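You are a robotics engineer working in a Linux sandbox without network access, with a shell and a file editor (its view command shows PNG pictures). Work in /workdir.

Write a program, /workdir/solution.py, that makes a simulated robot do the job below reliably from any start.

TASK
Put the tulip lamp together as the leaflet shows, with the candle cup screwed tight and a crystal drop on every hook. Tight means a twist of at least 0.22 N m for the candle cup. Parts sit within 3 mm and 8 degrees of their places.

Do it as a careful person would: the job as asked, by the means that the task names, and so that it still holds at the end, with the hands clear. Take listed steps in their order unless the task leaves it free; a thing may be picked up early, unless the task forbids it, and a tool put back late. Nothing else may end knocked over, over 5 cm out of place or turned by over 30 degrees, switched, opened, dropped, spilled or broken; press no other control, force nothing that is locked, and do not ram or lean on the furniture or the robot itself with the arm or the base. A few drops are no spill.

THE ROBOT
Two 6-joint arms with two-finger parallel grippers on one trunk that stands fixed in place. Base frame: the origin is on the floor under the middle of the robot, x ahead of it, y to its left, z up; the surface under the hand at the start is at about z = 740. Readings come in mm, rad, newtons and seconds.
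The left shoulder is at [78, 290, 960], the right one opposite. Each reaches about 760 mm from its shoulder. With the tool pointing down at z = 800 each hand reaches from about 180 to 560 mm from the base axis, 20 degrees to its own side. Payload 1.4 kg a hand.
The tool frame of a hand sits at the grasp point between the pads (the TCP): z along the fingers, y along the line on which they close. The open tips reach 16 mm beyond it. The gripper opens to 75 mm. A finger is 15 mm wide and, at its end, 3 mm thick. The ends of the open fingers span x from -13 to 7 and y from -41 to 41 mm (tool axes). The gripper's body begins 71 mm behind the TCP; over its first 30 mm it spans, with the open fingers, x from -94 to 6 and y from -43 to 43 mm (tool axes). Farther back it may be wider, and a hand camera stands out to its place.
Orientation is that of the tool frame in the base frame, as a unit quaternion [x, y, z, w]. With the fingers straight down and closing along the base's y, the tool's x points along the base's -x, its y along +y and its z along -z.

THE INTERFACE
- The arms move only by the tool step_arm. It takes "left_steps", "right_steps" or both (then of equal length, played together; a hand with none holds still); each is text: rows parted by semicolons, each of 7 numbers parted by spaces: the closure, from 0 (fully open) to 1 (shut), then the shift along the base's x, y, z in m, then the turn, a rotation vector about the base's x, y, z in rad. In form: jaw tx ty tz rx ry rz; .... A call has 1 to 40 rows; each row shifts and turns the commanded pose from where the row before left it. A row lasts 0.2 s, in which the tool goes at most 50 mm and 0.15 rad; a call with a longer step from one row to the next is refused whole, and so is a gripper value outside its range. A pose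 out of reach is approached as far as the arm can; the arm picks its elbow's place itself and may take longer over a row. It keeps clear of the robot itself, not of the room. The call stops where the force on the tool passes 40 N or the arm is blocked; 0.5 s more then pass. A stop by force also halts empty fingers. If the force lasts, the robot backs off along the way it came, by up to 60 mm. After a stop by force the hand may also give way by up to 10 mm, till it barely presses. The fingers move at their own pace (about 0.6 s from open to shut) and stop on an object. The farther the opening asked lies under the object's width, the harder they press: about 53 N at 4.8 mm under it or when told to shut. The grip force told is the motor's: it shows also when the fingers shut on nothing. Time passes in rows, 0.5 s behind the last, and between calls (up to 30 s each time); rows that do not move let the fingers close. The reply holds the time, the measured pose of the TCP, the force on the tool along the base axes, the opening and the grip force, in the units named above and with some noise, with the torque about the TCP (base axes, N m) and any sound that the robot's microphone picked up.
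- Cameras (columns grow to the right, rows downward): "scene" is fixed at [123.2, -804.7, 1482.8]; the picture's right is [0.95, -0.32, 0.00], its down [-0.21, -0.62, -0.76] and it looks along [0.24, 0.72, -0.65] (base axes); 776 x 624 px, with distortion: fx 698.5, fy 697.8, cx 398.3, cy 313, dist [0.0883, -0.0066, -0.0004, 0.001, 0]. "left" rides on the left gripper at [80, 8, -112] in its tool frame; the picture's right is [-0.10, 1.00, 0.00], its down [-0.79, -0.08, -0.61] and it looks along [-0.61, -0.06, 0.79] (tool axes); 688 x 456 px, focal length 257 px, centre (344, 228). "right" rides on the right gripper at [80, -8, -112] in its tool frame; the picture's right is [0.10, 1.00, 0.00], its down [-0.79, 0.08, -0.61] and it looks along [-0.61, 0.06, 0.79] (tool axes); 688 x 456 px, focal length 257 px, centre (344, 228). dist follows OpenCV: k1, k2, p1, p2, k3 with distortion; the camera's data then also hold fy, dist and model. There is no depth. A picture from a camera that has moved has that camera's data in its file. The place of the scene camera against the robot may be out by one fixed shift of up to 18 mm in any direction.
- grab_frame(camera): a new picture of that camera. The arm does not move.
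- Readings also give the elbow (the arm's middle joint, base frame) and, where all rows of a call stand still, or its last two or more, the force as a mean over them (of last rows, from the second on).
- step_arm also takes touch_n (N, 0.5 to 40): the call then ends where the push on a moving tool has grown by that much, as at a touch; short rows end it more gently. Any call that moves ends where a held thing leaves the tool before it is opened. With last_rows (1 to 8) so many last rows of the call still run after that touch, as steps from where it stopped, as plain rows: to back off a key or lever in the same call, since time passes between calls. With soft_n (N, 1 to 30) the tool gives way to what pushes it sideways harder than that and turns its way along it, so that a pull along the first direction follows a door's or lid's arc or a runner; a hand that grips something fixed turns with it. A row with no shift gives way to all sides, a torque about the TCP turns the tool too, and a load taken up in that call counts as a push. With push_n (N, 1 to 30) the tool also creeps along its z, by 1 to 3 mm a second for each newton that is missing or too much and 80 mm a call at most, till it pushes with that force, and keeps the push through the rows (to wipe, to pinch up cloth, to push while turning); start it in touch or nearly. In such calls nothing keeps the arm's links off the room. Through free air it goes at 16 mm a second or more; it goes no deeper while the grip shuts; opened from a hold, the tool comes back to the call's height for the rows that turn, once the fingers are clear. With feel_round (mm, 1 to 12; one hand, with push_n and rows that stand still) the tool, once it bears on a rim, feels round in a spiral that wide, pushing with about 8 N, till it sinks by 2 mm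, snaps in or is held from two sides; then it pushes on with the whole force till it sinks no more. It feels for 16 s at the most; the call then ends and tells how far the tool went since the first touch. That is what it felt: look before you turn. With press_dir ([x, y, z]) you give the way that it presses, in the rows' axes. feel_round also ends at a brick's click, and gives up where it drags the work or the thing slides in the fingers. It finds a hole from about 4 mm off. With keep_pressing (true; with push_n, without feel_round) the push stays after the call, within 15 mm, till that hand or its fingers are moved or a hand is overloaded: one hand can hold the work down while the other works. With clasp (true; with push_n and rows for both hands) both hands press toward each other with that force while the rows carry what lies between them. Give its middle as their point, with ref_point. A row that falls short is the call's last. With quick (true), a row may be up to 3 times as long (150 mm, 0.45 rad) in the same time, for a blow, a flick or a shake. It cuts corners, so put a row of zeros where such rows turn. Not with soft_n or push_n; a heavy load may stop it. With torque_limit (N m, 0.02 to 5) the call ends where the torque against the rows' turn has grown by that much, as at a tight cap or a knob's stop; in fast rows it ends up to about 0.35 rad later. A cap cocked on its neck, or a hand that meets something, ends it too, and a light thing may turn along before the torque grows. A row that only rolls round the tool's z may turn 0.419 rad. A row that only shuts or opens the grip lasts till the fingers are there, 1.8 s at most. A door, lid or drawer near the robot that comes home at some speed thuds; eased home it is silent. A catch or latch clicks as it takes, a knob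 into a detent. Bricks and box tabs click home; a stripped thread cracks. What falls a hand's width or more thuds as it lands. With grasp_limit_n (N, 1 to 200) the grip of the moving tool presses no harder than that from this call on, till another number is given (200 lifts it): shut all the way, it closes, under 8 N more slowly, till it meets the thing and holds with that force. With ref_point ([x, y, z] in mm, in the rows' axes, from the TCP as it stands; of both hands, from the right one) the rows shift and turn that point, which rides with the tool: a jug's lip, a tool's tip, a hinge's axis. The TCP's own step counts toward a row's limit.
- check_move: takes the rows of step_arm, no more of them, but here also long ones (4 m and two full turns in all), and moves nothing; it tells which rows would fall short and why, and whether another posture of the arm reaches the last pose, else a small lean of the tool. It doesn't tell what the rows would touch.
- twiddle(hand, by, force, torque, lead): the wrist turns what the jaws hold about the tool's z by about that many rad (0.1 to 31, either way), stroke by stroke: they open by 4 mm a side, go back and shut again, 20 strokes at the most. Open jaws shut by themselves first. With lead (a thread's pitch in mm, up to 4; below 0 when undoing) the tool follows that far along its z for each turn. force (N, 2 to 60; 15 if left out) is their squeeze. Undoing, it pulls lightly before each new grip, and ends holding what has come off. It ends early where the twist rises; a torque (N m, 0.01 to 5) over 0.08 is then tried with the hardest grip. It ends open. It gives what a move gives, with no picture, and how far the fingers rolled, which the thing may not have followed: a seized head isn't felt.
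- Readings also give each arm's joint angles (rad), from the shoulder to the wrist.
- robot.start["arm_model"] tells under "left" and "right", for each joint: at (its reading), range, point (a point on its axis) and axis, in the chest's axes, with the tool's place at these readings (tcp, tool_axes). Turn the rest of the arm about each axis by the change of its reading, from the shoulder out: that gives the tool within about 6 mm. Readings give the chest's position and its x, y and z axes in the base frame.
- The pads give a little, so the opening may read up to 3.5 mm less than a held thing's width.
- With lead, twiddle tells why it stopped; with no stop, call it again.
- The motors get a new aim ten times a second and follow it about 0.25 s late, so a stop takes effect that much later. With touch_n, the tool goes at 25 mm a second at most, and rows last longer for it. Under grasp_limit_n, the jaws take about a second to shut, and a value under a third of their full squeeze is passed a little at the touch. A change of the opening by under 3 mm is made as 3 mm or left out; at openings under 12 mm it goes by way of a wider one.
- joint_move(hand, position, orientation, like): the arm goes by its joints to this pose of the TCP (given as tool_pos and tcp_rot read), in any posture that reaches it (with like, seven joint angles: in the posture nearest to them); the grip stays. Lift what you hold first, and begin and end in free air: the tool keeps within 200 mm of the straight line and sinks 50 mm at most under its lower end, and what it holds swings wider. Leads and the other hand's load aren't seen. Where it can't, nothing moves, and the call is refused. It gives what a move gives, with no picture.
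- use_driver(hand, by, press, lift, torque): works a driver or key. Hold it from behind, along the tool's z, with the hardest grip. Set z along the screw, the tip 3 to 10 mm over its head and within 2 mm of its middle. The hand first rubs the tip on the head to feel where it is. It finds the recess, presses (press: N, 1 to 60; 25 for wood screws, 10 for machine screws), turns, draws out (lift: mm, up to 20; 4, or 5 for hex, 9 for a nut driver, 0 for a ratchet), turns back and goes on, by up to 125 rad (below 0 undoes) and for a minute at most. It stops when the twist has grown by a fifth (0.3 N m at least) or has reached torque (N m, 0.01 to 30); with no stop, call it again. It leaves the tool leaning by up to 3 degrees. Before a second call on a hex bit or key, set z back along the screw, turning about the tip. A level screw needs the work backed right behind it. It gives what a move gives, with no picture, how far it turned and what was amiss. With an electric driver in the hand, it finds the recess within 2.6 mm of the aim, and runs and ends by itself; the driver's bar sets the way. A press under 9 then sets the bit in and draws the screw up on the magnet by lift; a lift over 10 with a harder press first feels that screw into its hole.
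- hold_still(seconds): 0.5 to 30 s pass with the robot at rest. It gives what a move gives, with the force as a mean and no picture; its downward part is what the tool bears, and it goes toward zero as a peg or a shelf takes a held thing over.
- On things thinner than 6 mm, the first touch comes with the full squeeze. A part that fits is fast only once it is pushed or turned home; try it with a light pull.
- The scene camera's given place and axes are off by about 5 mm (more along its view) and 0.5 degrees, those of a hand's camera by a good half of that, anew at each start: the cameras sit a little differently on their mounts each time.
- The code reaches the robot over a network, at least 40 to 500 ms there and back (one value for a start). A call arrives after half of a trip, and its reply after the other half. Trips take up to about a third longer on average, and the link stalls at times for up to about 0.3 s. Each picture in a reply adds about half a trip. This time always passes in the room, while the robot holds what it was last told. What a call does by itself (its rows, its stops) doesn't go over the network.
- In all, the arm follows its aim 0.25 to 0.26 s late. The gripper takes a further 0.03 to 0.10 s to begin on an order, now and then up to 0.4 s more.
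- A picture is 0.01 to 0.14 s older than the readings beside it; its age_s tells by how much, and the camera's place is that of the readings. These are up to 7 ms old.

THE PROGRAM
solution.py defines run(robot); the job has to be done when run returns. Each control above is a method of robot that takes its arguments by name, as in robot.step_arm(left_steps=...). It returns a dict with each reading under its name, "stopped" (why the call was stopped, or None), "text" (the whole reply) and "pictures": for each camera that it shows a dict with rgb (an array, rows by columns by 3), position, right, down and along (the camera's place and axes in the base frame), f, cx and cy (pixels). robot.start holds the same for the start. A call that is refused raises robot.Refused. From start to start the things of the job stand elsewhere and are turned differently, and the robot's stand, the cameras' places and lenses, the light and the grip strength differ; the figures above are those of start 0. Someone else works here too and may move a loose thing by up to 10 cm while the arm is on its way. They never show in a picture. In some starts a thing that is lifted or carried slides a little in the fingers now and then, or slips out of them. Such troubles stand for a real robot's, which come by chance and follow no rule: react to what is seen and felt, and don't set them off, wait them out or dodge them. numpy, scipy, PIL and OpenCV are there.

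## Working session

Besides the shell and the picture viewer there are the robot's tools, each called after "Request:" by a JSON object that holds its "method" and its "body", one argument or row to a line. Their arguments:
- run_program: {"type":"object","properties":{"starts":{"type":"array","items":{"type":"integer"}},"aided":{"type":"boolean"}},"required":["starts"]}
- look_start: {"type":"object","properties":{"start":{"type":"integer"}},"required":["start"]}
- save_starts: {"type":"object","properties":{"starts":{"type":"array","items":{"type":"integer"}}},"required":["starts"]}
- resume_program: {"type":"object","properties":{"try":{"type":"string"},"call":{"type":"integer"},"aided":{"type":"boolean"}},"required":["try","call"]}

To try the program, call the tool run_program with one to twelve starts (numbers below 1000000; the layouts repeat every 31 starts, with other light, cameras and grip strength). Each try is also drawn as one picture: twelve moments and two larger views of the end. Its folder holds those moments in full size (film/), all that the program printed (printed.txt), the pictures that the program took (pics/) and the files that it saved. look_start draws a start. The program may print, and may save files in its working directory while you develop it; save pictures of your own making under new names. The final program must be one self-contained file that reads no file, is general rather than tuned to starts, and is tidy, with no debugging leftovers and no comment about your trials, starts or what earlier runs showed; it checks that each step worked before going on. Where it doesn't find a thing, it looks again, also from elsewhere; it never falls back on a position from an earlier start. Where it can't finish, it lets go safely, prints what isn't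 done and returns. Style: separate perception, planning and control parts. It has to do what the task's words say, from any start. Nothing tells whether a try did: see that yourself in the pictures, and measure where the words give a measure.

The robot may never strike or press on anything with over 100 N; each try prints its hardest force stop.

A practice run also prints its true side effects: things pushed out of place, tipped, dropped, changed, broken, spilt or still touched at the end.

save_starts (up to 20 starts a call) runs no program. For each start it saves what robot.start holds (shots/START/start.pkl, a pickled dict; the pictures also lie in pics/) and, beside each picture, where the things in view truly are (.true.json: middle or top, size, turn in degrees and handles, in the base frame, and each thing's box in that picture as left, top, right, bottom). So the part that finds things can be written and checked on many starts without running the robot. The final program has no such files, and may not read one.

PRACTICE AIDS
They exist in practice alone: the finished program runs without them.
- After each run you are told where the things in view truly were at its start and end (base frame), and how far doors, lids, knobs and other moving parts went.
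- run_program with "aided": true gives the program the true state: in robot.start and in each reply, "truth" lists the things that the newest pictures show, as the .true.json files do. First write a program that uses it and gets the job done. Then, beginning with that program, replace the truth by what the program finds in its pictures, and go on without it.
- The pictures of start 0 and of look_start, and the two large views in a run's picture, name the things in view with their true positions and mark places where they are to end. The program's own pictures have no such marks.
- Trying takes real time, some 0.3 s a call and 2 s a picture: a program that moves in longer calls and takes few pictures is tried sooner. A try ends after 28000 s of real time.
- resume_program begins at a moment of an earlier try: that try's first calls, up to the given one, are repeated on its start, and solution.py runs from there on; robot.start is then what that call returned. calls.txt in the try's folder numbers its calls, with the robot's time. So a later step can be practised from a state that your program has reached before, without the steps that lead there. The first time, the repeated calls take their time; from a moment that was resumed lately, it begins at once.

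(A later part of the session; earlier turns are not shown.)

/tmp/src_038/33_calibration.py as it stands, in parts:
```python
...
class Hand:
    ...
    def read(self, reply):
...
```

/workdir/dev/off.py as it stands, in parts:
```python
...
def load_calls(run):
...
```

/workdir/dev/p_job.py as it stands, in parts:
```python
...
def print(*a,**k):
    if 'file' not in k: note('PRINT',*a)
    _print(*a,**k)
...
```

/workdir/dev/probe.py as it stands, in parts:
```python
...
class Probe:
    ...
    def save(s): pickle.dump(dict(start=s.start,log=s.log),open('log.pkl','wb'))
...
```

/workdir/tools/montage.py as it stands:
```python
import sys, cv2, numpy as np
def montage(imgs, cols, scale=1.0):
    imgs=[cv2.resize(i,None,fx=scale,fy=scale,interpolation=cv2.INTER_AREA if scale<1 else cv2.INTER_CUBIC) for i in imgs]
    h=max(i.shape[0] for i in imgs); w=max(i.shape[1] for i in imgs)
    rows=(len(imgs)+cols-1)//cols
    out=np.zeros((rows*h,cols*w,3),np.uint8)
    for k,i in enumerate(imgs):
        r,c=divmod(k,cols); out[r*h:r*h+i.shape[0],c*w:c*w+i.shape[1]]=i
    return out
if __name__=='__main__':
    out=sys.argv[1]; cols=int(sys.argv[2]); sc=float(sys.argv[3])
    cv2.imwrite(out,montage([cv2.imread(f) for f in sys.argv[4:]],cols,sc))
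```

Request:
{"method": "run_program", "body": {
  "starts": [131,138,140,141,142,144,145,146],
  "aided": true
}}

```text
start 131: the program ran to its end; ended at 1762 s after 759 calls; force stops 0; side effects: none; picture: runs/040_start131/film.png
truly, at the start (base frame, mm): lamp foot middle [650.0, -17.0, 816.0], turned -24.0 degrees; lamp stem middle [627.0, 142.0, 790.0], turned 60.0 degrees; drip dish middle [437.0, -23.0, 747.0], turned -48.0 degrees; crystal drop middle [470.0, -192.0, 782.0], turned -15.0 degrees; crystal drop middle [451.0, -259.0, 782.0], turned -15.0 degrees; crystal drop middle [433.0, -327.0, 782.0], turned -15.0 degrees; crystal drop middle [537.0, -210.0, 782.0], turned -15.0 degrees; crystal drop middle [519.0, -278.0, 782.0], turned -15.0 degrees; crystal drop middle [500.0, -345.0, 782.0], turned -15.0 degrees; stub candle middle [565.0, 290.0, 780.0], turned 99.0 degrees; tulip shade middle [336.0, 252.0, 801.0], turned 8.0 degrees; candle cup middle [458.0, 201.0, 760.0], turned 23.0 degrees; candle block middle [460.0, 340.0, 752.0], turned -90.0 degrees; prism rack middle [485.0, -269.0, 754.0], turned -105.0 degrees
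truly, at the end (base frame, mm): lamp foot middle [381.0, 142.0, 816.0], turned -95.0 degrees; lamp stem middle [381.0, 142.0, 820.0], turned -69.0 degrees; drip dish middle [382.0, 143.0, 877.0], turned -136.0 degrees; crystal drop middle [368.0, 199.0, 839.0], turned -75.0 degrees; crystal drop middle [423.0, 183.0, 839.0], turned -133.0 degrees; crystal drop middle [437.0, 127.0, 839.0], turned 166.0 degrees; crystal drop middle [396.0, 87.0, 839.0], turned 104.0 degrees; crystal drop middle [340.0, 102.0, 839.0], turned 44.0 degrees; crystal drop middle [326.0, 159.0, 839.0], turned -15.0 degrees; stub candle middle [381.0, 142.0, 943.0], turned 80.0 degrees; tulip shade middle [383.0, 142.0, 964.0], turned -78.0 degrees; candle cup middle [381.0, 142.0, 900.0], turned -171.0 degrees; candle block middle [460.0, 340.0, 752.0], turned -90.0 degrees; prism rack middle [484.0, -268.0, 754.0], turned -105.0 degrees
Trouble: the shade doesn't go on
Trouble: the shade doesn't go on
Trouble: the shade has to be taken anew
The lamp is together.

start 138: the program ran to its end; ended at 1097 s after 455 calls; force stops 0; side effects: none; picture: runs/040_start138/film.png
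truly, at the start (base frame, mm): lamp foot middle [484.0, 61.0, 816.0], turned -87.0 degrees; lamp stem middle [487.0, 420.0, 790.0], turned -123.0 degrees; drip dish middle [297.0, 166.0, 747.0], turned -161.0 degrees; crystal drop middle [384.0, -147.0, 782.0], turned -21.0 degrees; crystal drop middle [358.0, -212.0, 782.0], turned -21.0 degrees; crystal drop middle [333.0, -278.0, 782.0], turned -21.0 degrees; crystal drop middle [449.0, -172.0, 782.0], turned -21.0 degrees; crystal drop middle [424.0, -238.0, 782.0], turned -21.0 degrees; crystal drop middle [398.0, -303.0, 782.0], turned -21.0 degrees; stub candle middle [677.0, 241.0, 780.0], turned -44.0 degrees; tulip shade middle [479.0, 219.0, 801.0], turned 47.0 degrees; candle cup middle [356.0, 339.0, 760.0], turned -68.0 degrees; prism rack middle [391.0, -225.0, 754.0], turned -111.0 degrees; candle block middle [360.0, 440.0, 752.0], turned -90.0 degrees; leaflet middle [681.0, -288.0, 873.0], turned -106.0 degrees
truly, at the end (base frame, mm): lamp foot middle [392.0, 37.0, 816.0], turned -91.0 degrees; lamp stem middle [392.0, 37.0, 820.0], turned -164.0 degrees; drip dish middle [392.0, 37.0, 877.0], turned -107.0 degrees; crystal drop middle [409.0, 92.0, 839.0], turned -106.0 degrees; crystal drop middle [448.0, 50.0, 839.0], turned -163.0 degrees; crystal drop middle [431.0, -6.0, 839.0], turned 137.0 degrees; crystal drop middle [352.0, 80.0, 839.0], turned -47.0 degrees; crystal drop middle [375.0, -18.0, 839.0], turned 73.0 degrees; crystal drop middle [335.0, 25.0, 839.0], turned 13.0 degrees; stub candle middle [392.0, 36.0, 943.0], turned -43.0 degrees; tulip shade middle [392.0, 35.0, 964.0], turned 54.0 degrees; candle cup middle [392.0, 37.0, 900.0], turned 66.0 degrees; candle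 block middle [360.0, 440.0, 752.0], turned -90.0 degrees; prism rack middle [390.0, -224.0, 754.0], turned -111.0 degrees
The lamp is together.

start 140: the program ran to its end; ended at 1223 s after 469 calls; force stops 0; side effects: none; picture: runs/040_start140/film.png
truly, at the start (base frame, mm): lamp foot middle [448.0, -168.0, 816.0], turned 75.0 degrees; lamp stem middle [567.0, 112.0, 790.0], turned -172.0 degrees; drip dish middle [411.0, 28.0, 747.0], turned -89.0 degrees; crystal drop middle [370.0, -303.0, 782.0], turned 7.0 degrees; crystal drop middle [379.0, -372.0, 782.0], turned 7.0 degrees; crystal drop middle [388.0, -442.0, 782.0], turned 7.0 degrees; crystal drop middle [440.0, -294.0, 782.0], turned 7.0 degrees; crystal drop middle [449.0, -363.0, 782.0], turned 7.0 degrees; crystal drop middle [458.0, -433.0, 782.0], turned 7.0 degrees; stub candle middle [508.0, 154.0, 780.0], turned 14.0 degrees; tulip shade middle [630.0, -99.0, 801.0], turned 27.0 degrees; candle cup middle [348.0, 179.0, 760.0], turned -36.0 degrees; prism rack middle [414.0, -368.0, 754.0], turned -83.0 degrees; candle block middle [460.0, 240.0, 752.0], turned -90.0 degrees
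truly, at the end (base frame, mm): lamp foot middle [486.0, -124.0, 816.0], turned 106.0 degrees; lamp stem middle [486.0, -124.0, 820.0], turned 177.0 degrees; drip dish middle [486.0, -124.0, 877.0], turned -72.0 degrees; crystal drop middle [504.0, -179.0, 839.0], turned 111.0 degrees; crystal drop middle [543.0, -136.0, 839.0], turned 169.0 degrees; crystal drop middle [468.0, -69.0, 839.0], turned -70.0 degrees; crystal drop middle [525.0, -81.0, 839.0], turned -131.0 degrees; crystal drop middle [448.0, -168.0, 839.0], turned 48.0 degrees; crystal drop middle [429.0, -113.0, 839.0], turned -12.0 degrees; stub candle middle [486.0, -124.0, 943.0], turned -15.0 degrees; tulip shade middle [487.0, -124.0, 964.0], turned 100.0 degrees; candle cup middle [486.0, -124.0, 900.0], turned -68.0 degrees; prism rack middle [414.0, -368.0, 754.0], turned -83.0 degrees; candle block middle [460.0, 240.0, 752.0], turned -90.0 degrees
Trouble: the shade has to be taken anew
The lamp is together.

start 141: the program ran to its end; ended at 1241 s after 527 calls; force stops 0; side effects: none; picture: runs/040_start141/film.png
truly, at the start (base frame, mm): lamp foot middle [281.0, -125.0, 816.0], turned -91.0 degrees; lamp stem middle [511.0, -74.0, 790.0], turned 35.0 degrees; drip dish middle [277.0, 31.0, 747.0], turned -7.0 degrees; crystal drop middle [386.0, -309.0, 782.0], turned 20.0 degrees; crystal drop middle [410.0, -375.0, 782.0], turned 20.0 degrees; crystal drop middle [434.0, -440.0, 782.0], turned 20.0 degrees; crystal drop middle [452.0, -285.0, 782.0], turned 20.0 degrees; crystal drop middle [476.0, -351.0, 782.0], turned 20.0 degrees; crystal drop middle [500.0, -416.0, 782.0], turned 20.0 degrees; stub candle middle [394.0, 231.0, 780.0],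 turned 48.0 degrees; tulip shade middle [626.0, 157.0, 801.0], turned -120.0 degrees; candle cup middle [589.0, 275.0, 760.0], turned 113.0 degrees; prism rack middle [443.0, -363.0, 754.0], turned -70.0 degrees; candle block middle [360.0, 340.0, 752.0], turned -90.0 degrees
truly, at the end (base frame, mm): lamp foot middle [422.0, 131.0, 816.0], turned 124.0 degrees; lamp stem middle [421.0, 131.0, 820.0], turned -98.0 degrees; drip dish middle [422.0, 131.0, 877.0], turned -132.0 degrees; crystal drop middle [440.0, 76.0, 839.0], turned 109.0 degrees; crystal drop middle [478.0, 119.0, 839.0], turned 168.0 degrees; crystal drop middle [461.0, 174.0, 839.0], turned -130.0 degrees; crystal drop middle [404.0, 186.0, 839.0], turned -71.0 degrees; crystal drop middle [365.0, 143.0, 839.0], turned -11.0 degrees; crystal drop middle [383.0, 88.0, 839.0], turned 48.0 degrees; stub candle middle [422.0, 131.0, 943.0], turned 101.0 degrees; tulip shade middle [423.0, 130.0, 964.0], turned -106.0 degrees; candle cup middle [422.0, 131.0, 900.0], turned 112.0 degrees; candle block middle [360.0, 340.0, 752.0], turned -90.0 degrees; prism rack middle [443.0, -364.0, 754.0], turned -70.0 degrees
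Trouble: the dish slipped out
Trouble: the dish slipped out
The lamp is together.

start 142: the program ran to its end; ended at 1022 s after 514 calls; force stops 0; side effects: none; picture: runs/040_start142/film.png
truly, at the start (base frame, mm): lamp foot middle [621.0, -69.0, 816.0], turned 5.0 degrees; lamp stem middle [666.0, 47.0, 790.0], turned -125.0 degrees; drip dish middle [450.0, -125.0, 747.0], turned -99.0 degrees; crystal drop middle [447.0, -265.0, 782.0], turned -7.0 degrees; crystal drop middle [439.0, -335.0, 782.0], turned -7.0 degrees; crystal drop middle [431.0, -404.0, 782.0], turned -7.0 degrees; crystal drop middle [516.0, -273.0, 782.0], turned -7.0 degrees; crystal drop middle [508.0, -343.0, 782.0], turned -7.0 degrees; crystal drop middle [500.0, -412.0, 782.0], turned -7.0 degrees; stub candle middle [454.0, 239.0, 780.0], turned 59.0 degrees; tulip shade middle [507.0, 59.0, 801.0], turned 6.0 degrees; candle cup middle [589.0, 183.0, 760.0], turned -7.0 degrees; prism rack middle [474.0, -339.0, 754.0], turned -97.0 degrees
truly, at the end (base frame, mm): lamp foot middle [443.0, 149.0, 816.0], turned -79.0 degrees; lamp stem middle [442.0, 150.0, 820.0], turned 140.0 degrees; drip dish middle [443.0, 149.0, 877.0], turned -179.0 degrees; crystal drop middle [470.0, 200.0, 839.0], turned -118.0 degrees; crystal drop middle [501.0, 150.0, 839.0], turned -177.0 degrees; crystal drop middle [473.0, 100.0, 839.0], turned 124.0 degrees; crystal drop middle [415.0, 98.0, 839.0], turned 62.0 degrees; crystal drop middle [385.0, 148.0, 839.0], turned 3.0 degrees; crystal drop middle [412.0, 198.0, 839.0], turned -57.0 degrees; stub candle middle [443.0, 150.0, 943.0], turned 127.0 degrees; tulip shade middle [444.0, 149.0, 964.0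], turned -55.0 degrees; candle cup middle [443.0, 149.0, 900.0], turned -109.0 degrees; prism rack middle [473.0, -339.0, 754.0], turned -97.0 degrees; candle block middle [560.0, 340.0, 752.0], turned -90.0 degrees
The lamp is together.

start 144: the program ran to its end; ended at 994 s after 475 calls; force stops 0; side effects: none; picture: runs/040_start144/film.png
truly, at the start (base frame, mm): lamp foot middle [593.0, -75.0, 816.0], turned 91.0 degrees; lamp stem middle [676.0, 70.0, 790.0], turned 15.0 degrees; drip dish middle [422.0, -38.0, 747.0], turned -163.0 degrees; crystal drop middle [446.0, -240.0, 782.0], turned -3.0 degrees; crystal drop middle [442.0, -310.0, 782.0], turned -3.0 degrees; crystal drop middle [438.0, -380.0, 782.0], turned -3.0 degrees; crystal drop middle [516.0, -244.0, 782.0], turned -3.0 degrees; crystal drop middle [512.0, -314.0, 782.0], turned -3.0 degrees; crystal drop middle [508.0, -384.0, 782.0], turned -3.0 degrees; stub candle middle [418.0, 354.0, 780.0], turned -94.0 degrees; tulip shade middle [503.0, 226.0, 801.0], turned -19.0 degrees; candle cup middle [372.0, 220.0, 760.0], turned -178.0 degrees; prism rack middle [477.0, -312.0, 754.0], turned -93.0 degrees; candle block middle [510.0, 390.0, 752.0], turned -90.0 degrees
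truly, at the end (base frame, mm): lamp foot middle [405.0, 119.0, 816.0], turned 13.0 degrees; lamp stem middle [404.0, 119.0, 820.0], turned -100.0 degrees; drip dish middle [405.0, 119.0, 877.0], turned 124.0 degrees; crystal drop middle [463.0, 123.0, 839.0], turned -175.0 degrees; crystal drop middle [437.0, 71.0, 839.0], turned 125.0 degrees; crystal drop middle [380.0, 66.0, 839.0], turned 65.0 degrees; crystal drop middle [347.0, 114.0, 839.0], turned 5.0 degrees; crystal drop middle [372.0, 167.0, 839.0], turned -55.0 degrees; stub candle middle [405.0, 119.0, 943.0], turned -129.0 degrees; tulip shade middle [406.0, 120.0, 964.0], turned -1.0 degrees; candle cup middle [405.0, 119.0, 900.0], turned 88.0 degrees; prism rack middle [476.0, -312.0, 754.0], turned -93.0 degrees; candle block middle [510.0, 390.0, 752.0], turned -90.0 degrees
The lamp is together.

start 145: the program ran to its end; ended at 657 s after 292 calls; force stops 0; side effects: none; picture: runs/040_start145/film.png
truly, at the start (base frame, mm): lamp foot middle [545.0, 3.0, 816.0], turned -136.0 degrees; lamp stem middle [336.0, 230.0, 790.0], turned -91.0 degrees; drip dish middle [362.0, 41.0, 747.0], turned -1.0 degrees; crystal drop middle [494.0, -259.0, 782.0], turned -22.0 degrees; crystal drop middle [467.0, -323.0, 782.0], turned -22.0 degrees; crystal drop middle [441.0, -388.0, 782.0], turned -22.0 degrees; crystal drop middle [559.0, -285.0, 782.0], turned -22.0 degrees; crystal drop middle [532.0, -350.0, 782.0], turned -22.0 degrees; crystal drop middle [505.0, -415.0, 782.0], turned -22.0 degrees; stub candle middle [358.0, 279.0, 780.0], turned -139.0 degrees; tulip shade middle [543.0, 193.0, 801.0], turned -102.0 degrees; candle cup middle [552.0, 371.0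, 760.0], turned -16.0 degrees; prism rack middle [500.0, -337.0, 754.0], turned -112.0 degrees; candle block middle [410.0, 390.0, 752.0], turned -90.0 degrees
truly, at the end (base frame, mm): lamp foot middle [464.0, -91.0, 816.0], turned 37.0 degrees; lamp stem middle [464.0, -91.0, 820.0], turned 55.0 degrees; drip dish middle [464.0, -90.0, 877.0], turned 173.0 degrees; crystal drop middle [494.0, -259.0, 782.0], turned -22.0 degrees; crystal drop middle [334.0, -70.0, 747.0], turned 81.0 degrees; crystal drop middle [430.0, -137.0, 839.0], turned 53.0 degrees; crystal drop middle [559.0, -285.0, 782.0], turned -22.0 degrees; crystal drop middle [532.0, -350.0, 782.0], turned -22.0 degrees; crystal drop middle [505.0, -415.0, 782.0], turned -22.0 degrees; stub candle middle [358.0, 279.0, 780.0], turned -139.0 degrees; tulip shade middle [543.0, 193.0, 801.0], turned -102.0 degrees; candle cup middle [464.0, -91.0, 900.0], turned 97.0 degrees; candle block middle [410.0, 390.0, 752.0], turned -90.0 degrees; prism rack middle [500.0, -337.0, 754.0], turned -112.0 degrees
Trouble: the drop 5 doesn't hang on its hook
Trouble: the drop 5 is out of reach
Trouble: the drop 5 is out of reach
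Trouble: the drop 5 is out of reach
Trouble: the drop 5 is out of reach
Trouble: the drop 5 is out of reach
Not done: hang the drops

start 146: the program ran to its end; ended at 1113 s after 460 calls; force stops 0; side effects: none; picture: runs/040_start146/film.png
truly, at the start (base frame, mm): lamp foot middle [362.0, -105.0, 816.0], turned 167.0 degrees; lamp stem middle [566.0, 336.0, 790.0], turned -132.0 degrees; drip dish middle [420.0, 119.0, 747.0], turned 16.0 degrees; crystal drop middle [475.0, -251.0, 782.0], turned 14.0 degrees; crystal drop middle [492.0, -319.0, 782.0], turned 14.0 degrees; crystal drop middle [509.0, -387.0, 782.0], turned 14.0 degrees; crystal drop middle [543.0, -234.0, 782.0], turned 14.0 degrees; crystal drop middle [560.0, -302.0, 782.0], turned 14.0 degrees; crystal drop middle [577.0, -370.0, 782.0], turned 14.0 degrees; stub candle middle [295.0, 249.0, 780.0], turned -80.0 degrees; tulip shade middle [593.0, 34.0, 801.0], turned 133.0 degrees; candle cup middle [523.0, 449.0, 760.0], turned -36.0 degrees; candle block middle [460.0, 340.0, 752.0], turned -90.0 degrees; prism rack middle [526.0, -311.0, 754.0], turned -76.0 degrees
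truly, at the end (base frame, mm): lamp foot middle [436.0, -37.0, 816.0], turned 111.0 degrees; lamp stem middle [437.0, -38.0, 820.0], turned 126.0 degrees; drip dish middle [437.0, -38.0, 877.0], turned -63.0 degrees; crystal drop middle [463.0, -89.0, 839.0], turned 118.0 degrees; crystal drop middle [494.0, -41.0, 839.0], turned 178.0 degrees; crystal drop middle [411.0, 14.0, 839.0], turned -63.0 degrees; crystal drop middle [379.0, -35.0, 839.0], turned -2.0 degrees; crystal drop middle [406.0, -87.0, 839.0], turned 56.0 degrees; stub candle middle [436.0, -37.0, 943.0], turned -121.0 degrees; tulip shade middle [436.0, -39.0, 964.0], turned 150.0 degrees; candle cup middle [436.0, -37.0, 900.0], turned -173.0 degrees; candle block middle [460.0, 340.0, 752.0], turned -90.0 degrees; prism rack middle [526.0, -311.0, 754.0], turned -76.0 degrees
The lamp is together.
```

```bash
cd /workdir; awk '$1>=215 && $1<=270' runs/040_start145/log.txt | cut -c1-260 | sed 's/ bias\[[^]]*\]//; s/ load\[[^]]*\]//'
```

```text
 215   498s  123c   follow R miss[2.2 0.3 1.5] q[ 1  0 -8  6  2  0] F[ 0  0 -1] 
 216   498s  123c   look R ra:78/643 dr4:80/182 dr5:72/259 | drop 5 eye r233.1 side-91.7 z-26.0 lean0.6 c[   5.  -232.8] z35.6 TRUE c[   1. -232.] z35.0 t0 ft0
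 216   498s  123c  park L [..14]
 217   503s  123c   follow L miss[1.5 0.1 0.7] q[ 4  6 -7  2  1 -1] F[-2 -2 -1] 
 218   511s  124c  follow R miss[ 0.2  0.7 -0.6] q[  2   7 -11  14   2   4] F[ 0 -1  0] 
 218   511s  124c  watch R arr Way0.0
 219   515s  125c   follow L miss[-2.7 -0.6 -2.8] q[4 1 5 2 2 8] F[-1  1 -1] 
 221   515s  126c  look LR fo:57/1123 sh:65/239 di:64/515 ra:70/589 le:59/204 dr5:70/300 dr6:76/317 ho:62/85 | drop 5 eye r88.2 side0.7 z13.6 lean4.3 c[-90.4   9.3] z75.8 TRUE c[-93.  10.] z76.0 t1 ft0
 222   519s  126c  follow R miss[ 1.3  0.4 -0.5] q[ 0  8 -8  5  6  7] F[ 0 -1 -2] 
 224   519s  126c  look LR fo:54/1164 sh:66/244 di:65/535 ra:72/607 le:58/210 dr1:76/151 dr5:74/297 dr6:78/319 ho:60/92 | drop 5 eye r78.4 side1.0 z13.3 lean0.7 c[-78.7   7.8] z75.4 TRUE c[-81.   9.] z75.0 t5 ft0
 225   521s  126c   nudge [  3.7 -12. ] [ 0.6 -1.   0.8  1.4 -8.3 -1.5]
 225   521s  126c  trim R 0.65
 226   524s  126c  follow R miss[3.3 1.7 2.5] q[ -3   1  -6 -11   0  -1] F[0 0 0] 
 228   524s  127c  look LR fo:55/1161 sh:66/238 di:66/516 ra:69/595 le:60/207 dr1:69/153 dr5:70/305 dr6:79/332 ho:60/78 | drop 5 eye r65.3 side1.0 z1.5 lean2.4 c[-64.2   5.8] z63.7 TRUE c[-66.   7.] z63.0 t5 ft0
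 229   527s  127c  follow R miss[2.3 2.4 1.6] q[  0   4 -12   4   0   1] F[-1 -1 -2] 
 229   527s  127c  let_go R dish [..6]
 230   528s  127c   jaws R (30,) -> 29.6
 232   531s  127c   follow R miss[-1.  -2.4 -2.4] q[-1  5  1  6  4 -2] F[ 1 -1  0] 
 234   531s  129c   search foot False 
 234   531s  130c  look LR fo:47/1578 sh:65/242 di:44/907 ra:70/576 le:57/211 st:62/165 dr1:71/151 dr5:24/392 dr6:77/317 ho:44/75 | drop 6 eye r57.2 side1.0 z-0.3 lean0.3 c[-33.5 -46.3] z61.9 TRUE c[-34. -46.] z62.0 t0 ft0
 234   531s  130c  !! hang the drop 5 doesn't hang on its hook
 234   531s  130c PRINT Trouble: the drop 5 doesn't hang on its hook
 234   531s  130c recover drop 5
 234   531s  130c  back_out
 235   536s  130c   jaws L (75.1,) -> 75.1
 236   537s  130c   jaws R (30,) -> 29.6
 236   537s  130c  seek drop 5
 237   544s  132c   follow R miss[-0.4  3.1 -2.1] q[  4  -1   9 -16 -11  -2] F[1 0 0] 
 240   544s  136c    search foot True [461. -84.]
 240   544s  136c   relocate foot True [461. -84. 740.]
 240   544s  138c    search drop 5 True [368. -71.]
 240   544s  138c   relocate drop 5 True [368. -71. 746.]
 240   544s  139c  seek foot
 241   555s  140c   follow R miss[ 1.   0.2 -1.5] q[ -3  -1  11 -19  -6  -1] F[0 0 0] 
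 244   555s  143c    search foot True [461. -84.]
 244   555s  143c   relocate foot True [461. -84. 740.]
 244   555s  145c hang drop 5
 244   555s  145c  make_handy drop 5
 244   555s  146c   !! make_handy the drop 5 is out of reach
 244   555s  146c  !! hang the drop 5 is out of reach
 244   555s  146c PRINT Trouble: the drop 5 is out of reach
 244   555s  146c recover drop 5
 244   555s  146c  back_out
 245   562s  146c   jaws L (75.1,) -> 75.1
 246   563s  146c   jaws R (30,) -> 29.6
 246   563s  146c  seek drop 5
 247   567s  147c   follow L miss[2.2 0.3 1.7] q[ -5   3 -13  14   1   3] F[0 1 0] 
 248   570s  147c   follow R miss[ 1.9 -1.3 -1.3] q[ -5   1   4 -10   0  -6] F[-1 -1  0] 
 251   570s  150c    search drop 5 True [368. -71.]
 251   570s  150c   relocate drop 5 True [368. -71. 746.]
 251   570s  151c  seek foot
 252   577s  152c   follow R miss[ 0.2  0.4 -1.3] q[ -2  -1   9 -13  -6  -2] F[0 0 0] 
 255   577s  154c    search foot True [461. -84.]
 255   577s  154c   relocate foot True [461. -84. 740.]
 255   577s  155c hang drop 5
 255   577s  155c  make_handy drop 5
 255   577s  156c   !! make_handy the drop 5 is out of reach
 255   577s  156c  !! hang the drop 5 is out of reach
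 255   577s  156c PRINT Trouble: the drop 5 is out of reach
 255   577s  156c recover drop 5
 255   577s  156c  back_out
 256   583s  156c   jaws L (75.1,) -> 75.1
 257   584s  156c   jaws R (30,) -> 29.6
 257   584s  156c  seek drop 5
 258   587s  157c   follow R miss[0.7 0.7 0.2] q[ 3  5 -7  5  4  1] F[-1 -1  0] 
 261   587s  159c    search drop 5 True [368. -71.]
 261   587s  159c   relocate drop 5 True [368. -71. 746.]
 261   587s  160c  seek foot
 262   594s  160c   follow L miss[-1.6 -1.6  0.8] q[ 7  0 -5  9  4 -4] F[-1  0  0] 
 263   597s  161c   follow R miss[-1.   0.1  0.2] q[ 0 -5  7 -4 -2  1] F[0 1 0] 
 266   597s  163c    search foot True [462. -85.]
 266   597s  163c   relocate foot True [462. -85. 740.]
 266   597s  164c hang drop 5
 266   597s  164c  make_handy drop 5
 266   597s  165c   !! make_handy the drop 5 is out of reach
 266   597s  165c  !! hang the drop 5 is out of reach
 266   597s  165c PRINT Trouble: the drop 5 is out of reach
 266   597s  165c recover drop 5
 266   597s  165c  back_out
 267   603s  165c   jaws L (75.1,) -> 75.1
 268   604s  165c   jaws R (30,) -> 29.6
 268   604s  165c  seek drop 5
 269   608s  166c   follow L miss[1.5 0.7 2.1] q[-4 -4 -4  6  1  1] F[0 2 0] 
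 270   611s  166c   follow R miss[ 1.  -0.6  0.8] q[ 0  4 -8  7  5 -2] F[ 0 -1 -1] 
```

```bash
cd /workdir && python3 dev/ov.py 040_start145 5 3 223,"drop 5",45 227,"drop 5",45 233,dish,60 224,"drop 5",45 228,"drop 5",45 234,dish,60 2>&1 | tail -3; sed -n 1,250p src/50_planning.py
```

```text
# ======================================================================
# Planning: room to move
# ======================================================================

AMPLE = 30.0                    # gaps wider than this are all the same
ARM_GUARD, TRUNK_GUARD = 36.0, 8.0      # what the robot itself keeps between its parts
RAISING = np.array([0, -1.0, 0.15, 0.6, 0, 0])      # a change of posture that lifts the hand


def gap(a, b, guard=0.0):
    """The gap between two solids, each a shape with its pose, less a guard."""
    (shape_a, T_a), (shape_b, T_b), ample = a, b, AMPLE + guard
    least = np.linalg.norm(apply(T_a, shape_a.middle) - apply(T_b, shape_b.middle)) - shape_a.size - shape_b.size
    if least < ample:
        a_in_b = inverse(T_b) @ T_a
        least = shape_b.distance(apply(a_in_b, shape_a.middle)[None], np.inf)[0] - shape_a.size
        if least < ample:
            least = min(shape_b.distance(apply(a_in_b, shape_a.cloud), ample).min(),
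                        shape_a.distance(apply(inverse(a_in_b), shape_b.cloud), ample).min())
    return least - guard


def height_over_table(solid):
    shape, T = solid
    return (shape.cloud @ T[2, :3]).min() + T[2, 3] - TABLE_Z


def load_of(hand):
    """What a hand holds, as a shape with its pose in the tool frame."""
    return hand.held and (hand.held.shape, hand.held.frame.local())


def arm_solids(hand, q, opening, load=None):
    """The fingers, palm, camera, wrist, forearm, upper arm and, if any, the load."""
    T = hand.tool_at(q)
    links = hand.kinematics.link_solids(hand.calibration.true_joints(q))[::-1]
    return ([(finger_shape(round(opening)), T), (PALM, T), (STALK, T)] + links
            + ([(load[0], T @ load[1])] if load else []))


def present_solids(hand):
    return arm_solids(hand, hand.q, hand.opening, load_of(hand))


class Clearance:
    """Measures how far one arm, with its load, keeps from everything else.

    The fingers may touch the things in `felt`, the load those in `met`; both may brush those in `grazed`.
    """

    def __init__(self, place, hand, opening, load=None, felt=(), met=(), grazed=(), absent=(), other_arm=()):
        self.hand, self.opening, self.load = hand, opening, load
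        self.felt, self.met, self.grazed, self.other_arm = felt, met, grazed, list(other_arm)
        self.things = {name: (body.shape, body.frame.world()) for name, body in place.things.items()
                       if name not in absent and all(body is not each.held for each in place.hands)}

    def gaps(self, q):
        for k, solid in enumerate(arm_solids(self.hand, q, self.opening, self.load)):
            for name in ["table", *self.things]:
                if name not in (self.felt if k == 0 else self.met if k == 6 else ()):
                    width = height_over_table(solid) if name == "table" else gap(solid, self.things[name])
                    if width < -2 or k not in (0, 6) or name not in self.grazed:
                        yield width
            yield from (gap(solid, other, ARM_GUARD) for other in self.other_arm)
            yield from (gap(solid, (part, np.eye(4)), TRUNK_GUARD) for part in TRUNK if k not in (4, 5))

    def __call__(self, q, needed=-np.inf):
        """The least gap at a posture; the search ends at one under `needed`."""
        least = AMPLE
        for width in self.gaps(q):
            least = min(least, width)
            if least < needed:
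                break
        return least

    def least(self, postures, needed):
        least = AMPLE
        for q in postures:
            least = least if least < needed else min(least, self(q, needed))
        return least


def joint_distance(a, b):
    return np.linalg.norm((b - a) * (1.3, 1.3, 1.0, 0.7, 0.6, 0.35))


def densified(corners, step=0.045):
    """The postures along straight pieces in joint space, without the first."""
    return [q for a, b in zip(corners, corners[1:]) for q in np.linspace(a, b, int(joint_distance(a, b) / step) + 2)[1:]]


def straight(start, end, step=8.0):
    """The poses along the straight way from one to another, without the first."""
    d = difference(start, end)
    count = int(max(np.linalg.norm(d[:3]), 100 * np.linalg.norm(d[3:])) / step) + 1
    return [blend(start, end, k / count) for k in range(1, count + 1)]


def detour(is_free, start, goal):
    """The corners of a way that is found by growing a random tree from either end, or None."""
    dice, trees = np.random.default_rng(0), [[[start]], [[goal]]]
    for count in range(70):
        target = (start + dice.uniform() * (goal - start) + dice.uniform(0, 0.6) * RAISING
                  + dice.normal(0, (0.3, 0.25, 0.3, 0.4, 0.4, 0.3)))
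        for tree in trees[::1 if count % 2 else -1]:
            branch = min(tree, key=lambda corners: joint_distance(corners[-1], target))
            tree.append(branch + list(takewhile(is_free, densified([branch[-1], target])))[-1:])
            target = tree[-1][-1]
        if joint_distance(trees[0][-1][-1], trees[1][-1][-1]) < 1e-6:
            corners = trees[0][-1] + trees[1][-1][-2::-1]
            for k in range(len(corners) - 2, 0, -1):
                if all(map(is_free, densified([corners[k - 1], corners[k + 1]]))):
                    del corners[k]
            return corners
    return None


def route(clearance, goal):
    """A free way from the present posture to another, or None. It may be as tight as its ends only near them."""
    start = clearance.hand.q
    ends = [(q, clearance(q) - 1.5) for q in (start, goal)]
    plain = [[]] + [vias for lift in (0.12, 0.25, 0.45) for vias in (
        [goal + lift * RAISING], [start + lift * RAISING], [start + lift * RAISING, goal + lift * RAISING])]

    def is_free(margin, q):
        needed = min(margin, *(room + 25 * joint_distance(q, end) for end, room in ends))
        return clearance.hand.kinematics.slack(q) > 0 and clearance(q, needed) >= needed
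    for margin in (22, 12, 6):
        for vias in plain:
            path = densified([start] + vias + [goal])
            if all(is_free(margin, q) for q in path[2::3] + path[0::3] + path[1::3]):
                return path
        corners = margin < 22 and detour(partial(is_free, margin), start, goal)
        if corners:
            return densified(corners)
    return None


def strain(hand, q):
    """How much a posture is to be avoided; infinite if it can't be had."""
    slack = hand.kinematics.slack(q)
    if slack < 0.06:
        return np.inf
    return 0.1 / slack + 0.6 * (q[4] - np.pi / 2) ** 2 + 0.08 * q[5] ** 2


def crowding(least_gap, needed=3.0):
    return np.inf if least_gap < needed else 8 / least_gap


def crampedness(room):
    return (np.maximum(130 - room, 0) / 45) ** 2


def cheapest(candidates, surcharge):
    """The best of some (cost, item) pairs, once a surcharge is added, which is worked out for promising ones only."""
    best_cost, best = np.inf, None
    for cost, item in sorted(candidates, key=lambda candidate: candidate[0]):
        if cost + 0.5 >= best_cost:
            break
        cost += surcharge(item)
        if cost < best_cost:
            best_cost, best = cost, item
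    return best_cost, best


# ======================================================================
# Planning: where to take hold and how to put down
# ======================================================================

# The tool's pose on an upright part, the fingers' opening before and at the grip, a cost,
# and by how much the closing fingers tip the part over toward the hand.
Hold = namedtuple("Hold", "tool opening width cost scoop", defaults=[np.eye(4)])
Pick = namedtuple("Pick", "hand hold tool")         # the tool's pose is in the part's frame
Way = namedtuple("Way", "cost start goal")          # two poses between which a part goes straight to its place
Errand = namedtuple("Errand", "name ways met")      # a part, the ways to its place, and what it may touch there
STANDOFF = 50.0
CUP_GRIP = 28.0                                     # the height at which the fingers hold the cup


def hold_on_axis(height, tilt, pad=(0, 0, 0), aside=0):
    """The tool pose that has this point between the pads on the part's axis."""
    return pose(UP * height, tool_axes(aside * DEG, tilt * DEG)) @ pose(-np.array(pad, float))


def pinch_on_rim(swing, side):
    """The tool pose that has the shade's flared lip between the pads, swung in the plane of that lip."""
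    flare = rotation([0, -SHADE_FLARE, 0]) @ np.diag([-1.0, 1, -1]) @ rotation(UP * side * 90 * DEG)
    return pose((-SHADE_LIP[0], 0, SHADE_LIP[1]), flare @ rotation([0, swing * DEG, 0])) @ pose((-swing / 20, 0, -9.5))


def holds_of(kind):
    if kind == "foot":
        return [Hold(hold_on_axis(122, tilt), 45, 7.8, abs(tilt - 25) / 60) for tilt in (0, 15, 30, 45, 60, 70)]
    if kind == "stem":
        return [Hold(hold_on_axis(56, tilt, (0, 0, 4)), 68, 37.5, abs(tilt - 40) / 50) for tilt in (15, 30, 40, 50, 60, 68)]
    if kind == "dish":
        return [Hold(hold_on_axis(6.5, tilt, (tilt / 14, 0, 12.5)), 48, 32, tilt / 60) for tilt in (0, 10, 20, 30, 40, 50)]
    if kind == "cup":
        return [Hold(hold_on_axis(CUP_GRIP, tilt, (0, 0, 7)), 75, 55, tilt / 30) for tilt in (0, 15, 30, 45, 55)]
    if kind == "candle":
        return [Hold(hold_on_axis(52, tilt, (0, 0, 4)), 48, 20, abs(tilt - 35) / 50) for tilt in (15, 25, 35, 45, 55, 65)]
    if kind == "drop":
        return [Hold(hold_on_axis(38, tilt, (0, 0, 7), aside), 30, 14.5, abs(tilt - 55) / 20 + abs(aside) / 25)
                for tilt in (34, 41, 48, 55) for aside in (0, 15, -15, 30, -30, 45, -45)]
    return [Hold(pinch_on_rim(swing, side), 26, 5, 0.5 * (swing / 30) ** 2) for swing in (0, 15, 30, 45, 58) for side in (1, -1)]


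def far_holds_of(kind):
    """Holds that don't suit the lamp, but are good for fetching a part nearer or for turning it."""
    if kind == "drop":
        return [Hold(hold_on_axis(38, tilt, (0, 0, 7), aside + 22.5), 30, 14.5, tilt / 60)
                for tilt in (0, 15, 30) for aside in (0, 45, 90, 135)]
    if kind == "dish":
        return [Hold(shifted(hold_on_axis(6.5, tilt, (2, 0, 11.5)), (-HOOK[1, 0] - 1, 0, 0)), 24, 2.4, 2 + tilt / 60)
                for tilt in (40, 48)]
    if kind == "shade":
        pinches = [(pinch_on_rim(0, side), -side * scoop * DEG) for side in (1, -1) for scoop in (14, 26, 38)]
        return [Hold(tool @ scoop, 30, 5, 2 + 3 * abs(angle), scoop) for tool, angle in pinches
                for scoop in [turned(np.eye(4), (angle, 0, 0), np.array([0, 0, 9.5]))]]
    return []


def fallen_holds_of(kind):
    """Holds for a part that has fallen over. Narrow, shallow ones let the hand lean sideways."""
    height, width, fits = {"stem": (56, 37.5, [(58, 6), (46, 11.5)]), "candle": (45, 20, [(36, 9.5), (27, 12)]),
                           "cup": (CUP_GRIP, 55, [(72, 7)]), "shade": (9, 44, [(64, 4)]),
                           "drop": (35, 14.5, [(27, 10.5), (21, 11.5)])}[kind]
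    tilts = {"cup": range(-150, 151, 15), "shade": (-150, -135, -120, -105, -90, -75, 120, 135, 150)}.get(
        kind, (-120, -90, -60, -40, 50, 58, 66, 75, 90, 105, 114, 122, 132))
    asides = (22.5, -22.5, 67.5, -67.5) if kind == "drop" else (0,)
    holds = [Hold(hold_on_axis(height, tilt, (0, 0, depth), aside), opening, width, 12 / (opening - width))
             for (opening, depth), tilt, aside in product(fits, tilts, asides)]
    return holds + [Hold(pinch_on_rim(swing, side), 26, 5, 0.5 * (swing / 30) ** 2)
                    for swing in (0, 20, 40, 58, -25) for side in (1, -1) if kind == "shade"]


def backed_off(tool, distance=STANDOFF):
    return shifted(tool, -distance * tool[:3, 2])


def drawn_back(hand, tool, distance=STANDOFF):
    """The tool backed off, and tilted outward if the arm is too short for that."""
    tool = backed_off(tool, distance)
    axis = unit(np.cross(tool[:3, 3] - hand.base(), UP))
    for tilt in np.linspace(0, distance / 150, 6):
        tilted = turned(tool, tilt * axis, tool[:3, 3])
        if hand.kinematics.slack(hand.posture_for(tilted)) > 0.05:
            return tilted
    return tool
```

View /workdir/view/m.png

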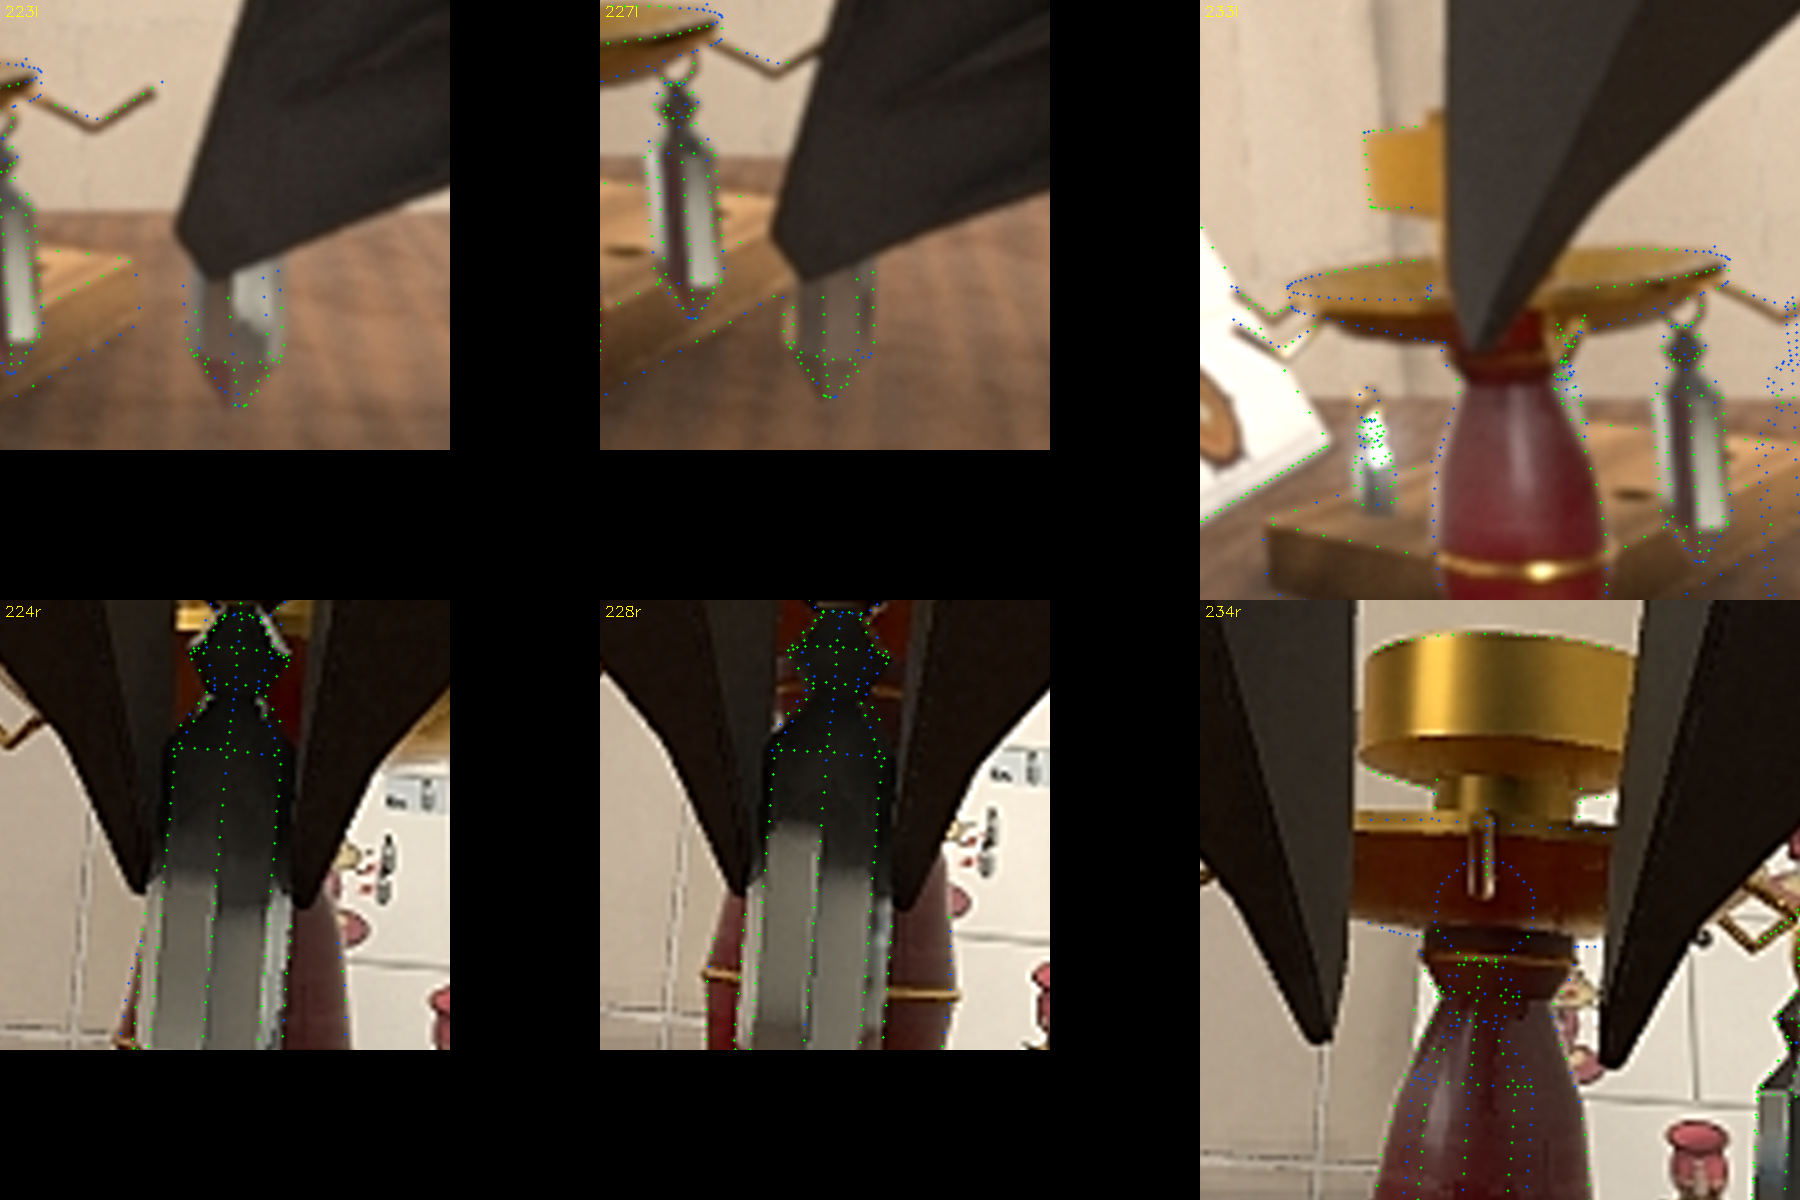

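```bash
cd /workdir && cat dev/ov.py | head -40; python3 - <<'P'
exec(open('/workdir/dev/off.py').read())
from PIL import Image
import glob
fs=[sorted(glob.glob(f'/workdir/runs/040_start145/pics/*{n}_right.png'))[0] for n in (221,224,228)]
print(fs)
out=Image.new('RGB',(1500,700))
for k,f in enumerate(fs):
    im=Image.open(f); out.paste(im.crop((280,120,380,260)).resize((500,700),Image.BICUBIC),(500*k,0))
out.save('/workdir/view/m.png')
for n,name,a,r in load_calls('runs/040_start145'):
    if 214<n<236:
        t=r.get('truth',[]); t=t.get('things',t) if isinstance(t,dict) else t
        c=[(x['centre'],x['tilt'],x['yaw'],x['foot_top_z']) for x in t if x['name']=='crystal drop' and x['centre'][0]<415]
        print(n,name,c,[(x['centre'],x['yaw'],x['tilt']) for x in t if x['name']=='drip dish'],r.get('right_opening'))
P
```

```text
"ov.py run zoom cols call[,thing,radius][,raw]... -> view/m.png with the fitted outlines"
exec(open('/workdir/dev/off.py').read())
run=glob.glob('/workdir/runs/'+sys.argv[1]+'*')[0]; C={n:r for n,_,_,r in load_calls(run)}; ims=[]; z=float(sys.argv[2]); O={}
with open(run+'/overlays.pkl','rb') as f:
    while True:
        try: O.update({c:(p,m) for c,p,m in pickle.load(f)})
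        except Exception: break
for a in sys.argv[4:]:
    n,*box=a.split(','); n=int(n); c,p=next(iter(C[n]['pictures'].items())); im=np.clip(cv2.imread(p['file'])*1.3,0,255).astype(np.uint8)
    im=cv2.resize(im,None,fx=z,fy=z,interpolation=cv2.INTER_CUBIC)
    if n in O and 'raw' not in box:
        for name,px,ok in O[n][0]:
            for q,g in zip((px+.5)*z-.5,ok): cv2.circle(im,(int(round(q[0])),int(round(q[1]))),int(z>2.5),(0,255,0) if g else (255,80,0),-1)
    if box and box[0]!='raw':
        x,y=(O[n][1][box[0].replace('_',' ')]+.5)*z; r=int(int(box[1])*z); im=cv2.getRectSubPix(im,(2*r,2*r),(float(x),float(y)))
    im=np.ascontiguousarray(im[::-1,::-1] if c!='scene' else im); cv2.putText(im,f'{n}{c[0]}',(4,16),0,.5,(0,255,255)); ims.append(im)
cv2.imwrite('/workdir/view/m.png',montage(ims,int(sys.argv[3]),1))Traceback (most recent call last):
  File "<stdin>", line 4, in <module>
IndexError: list index out of range
```

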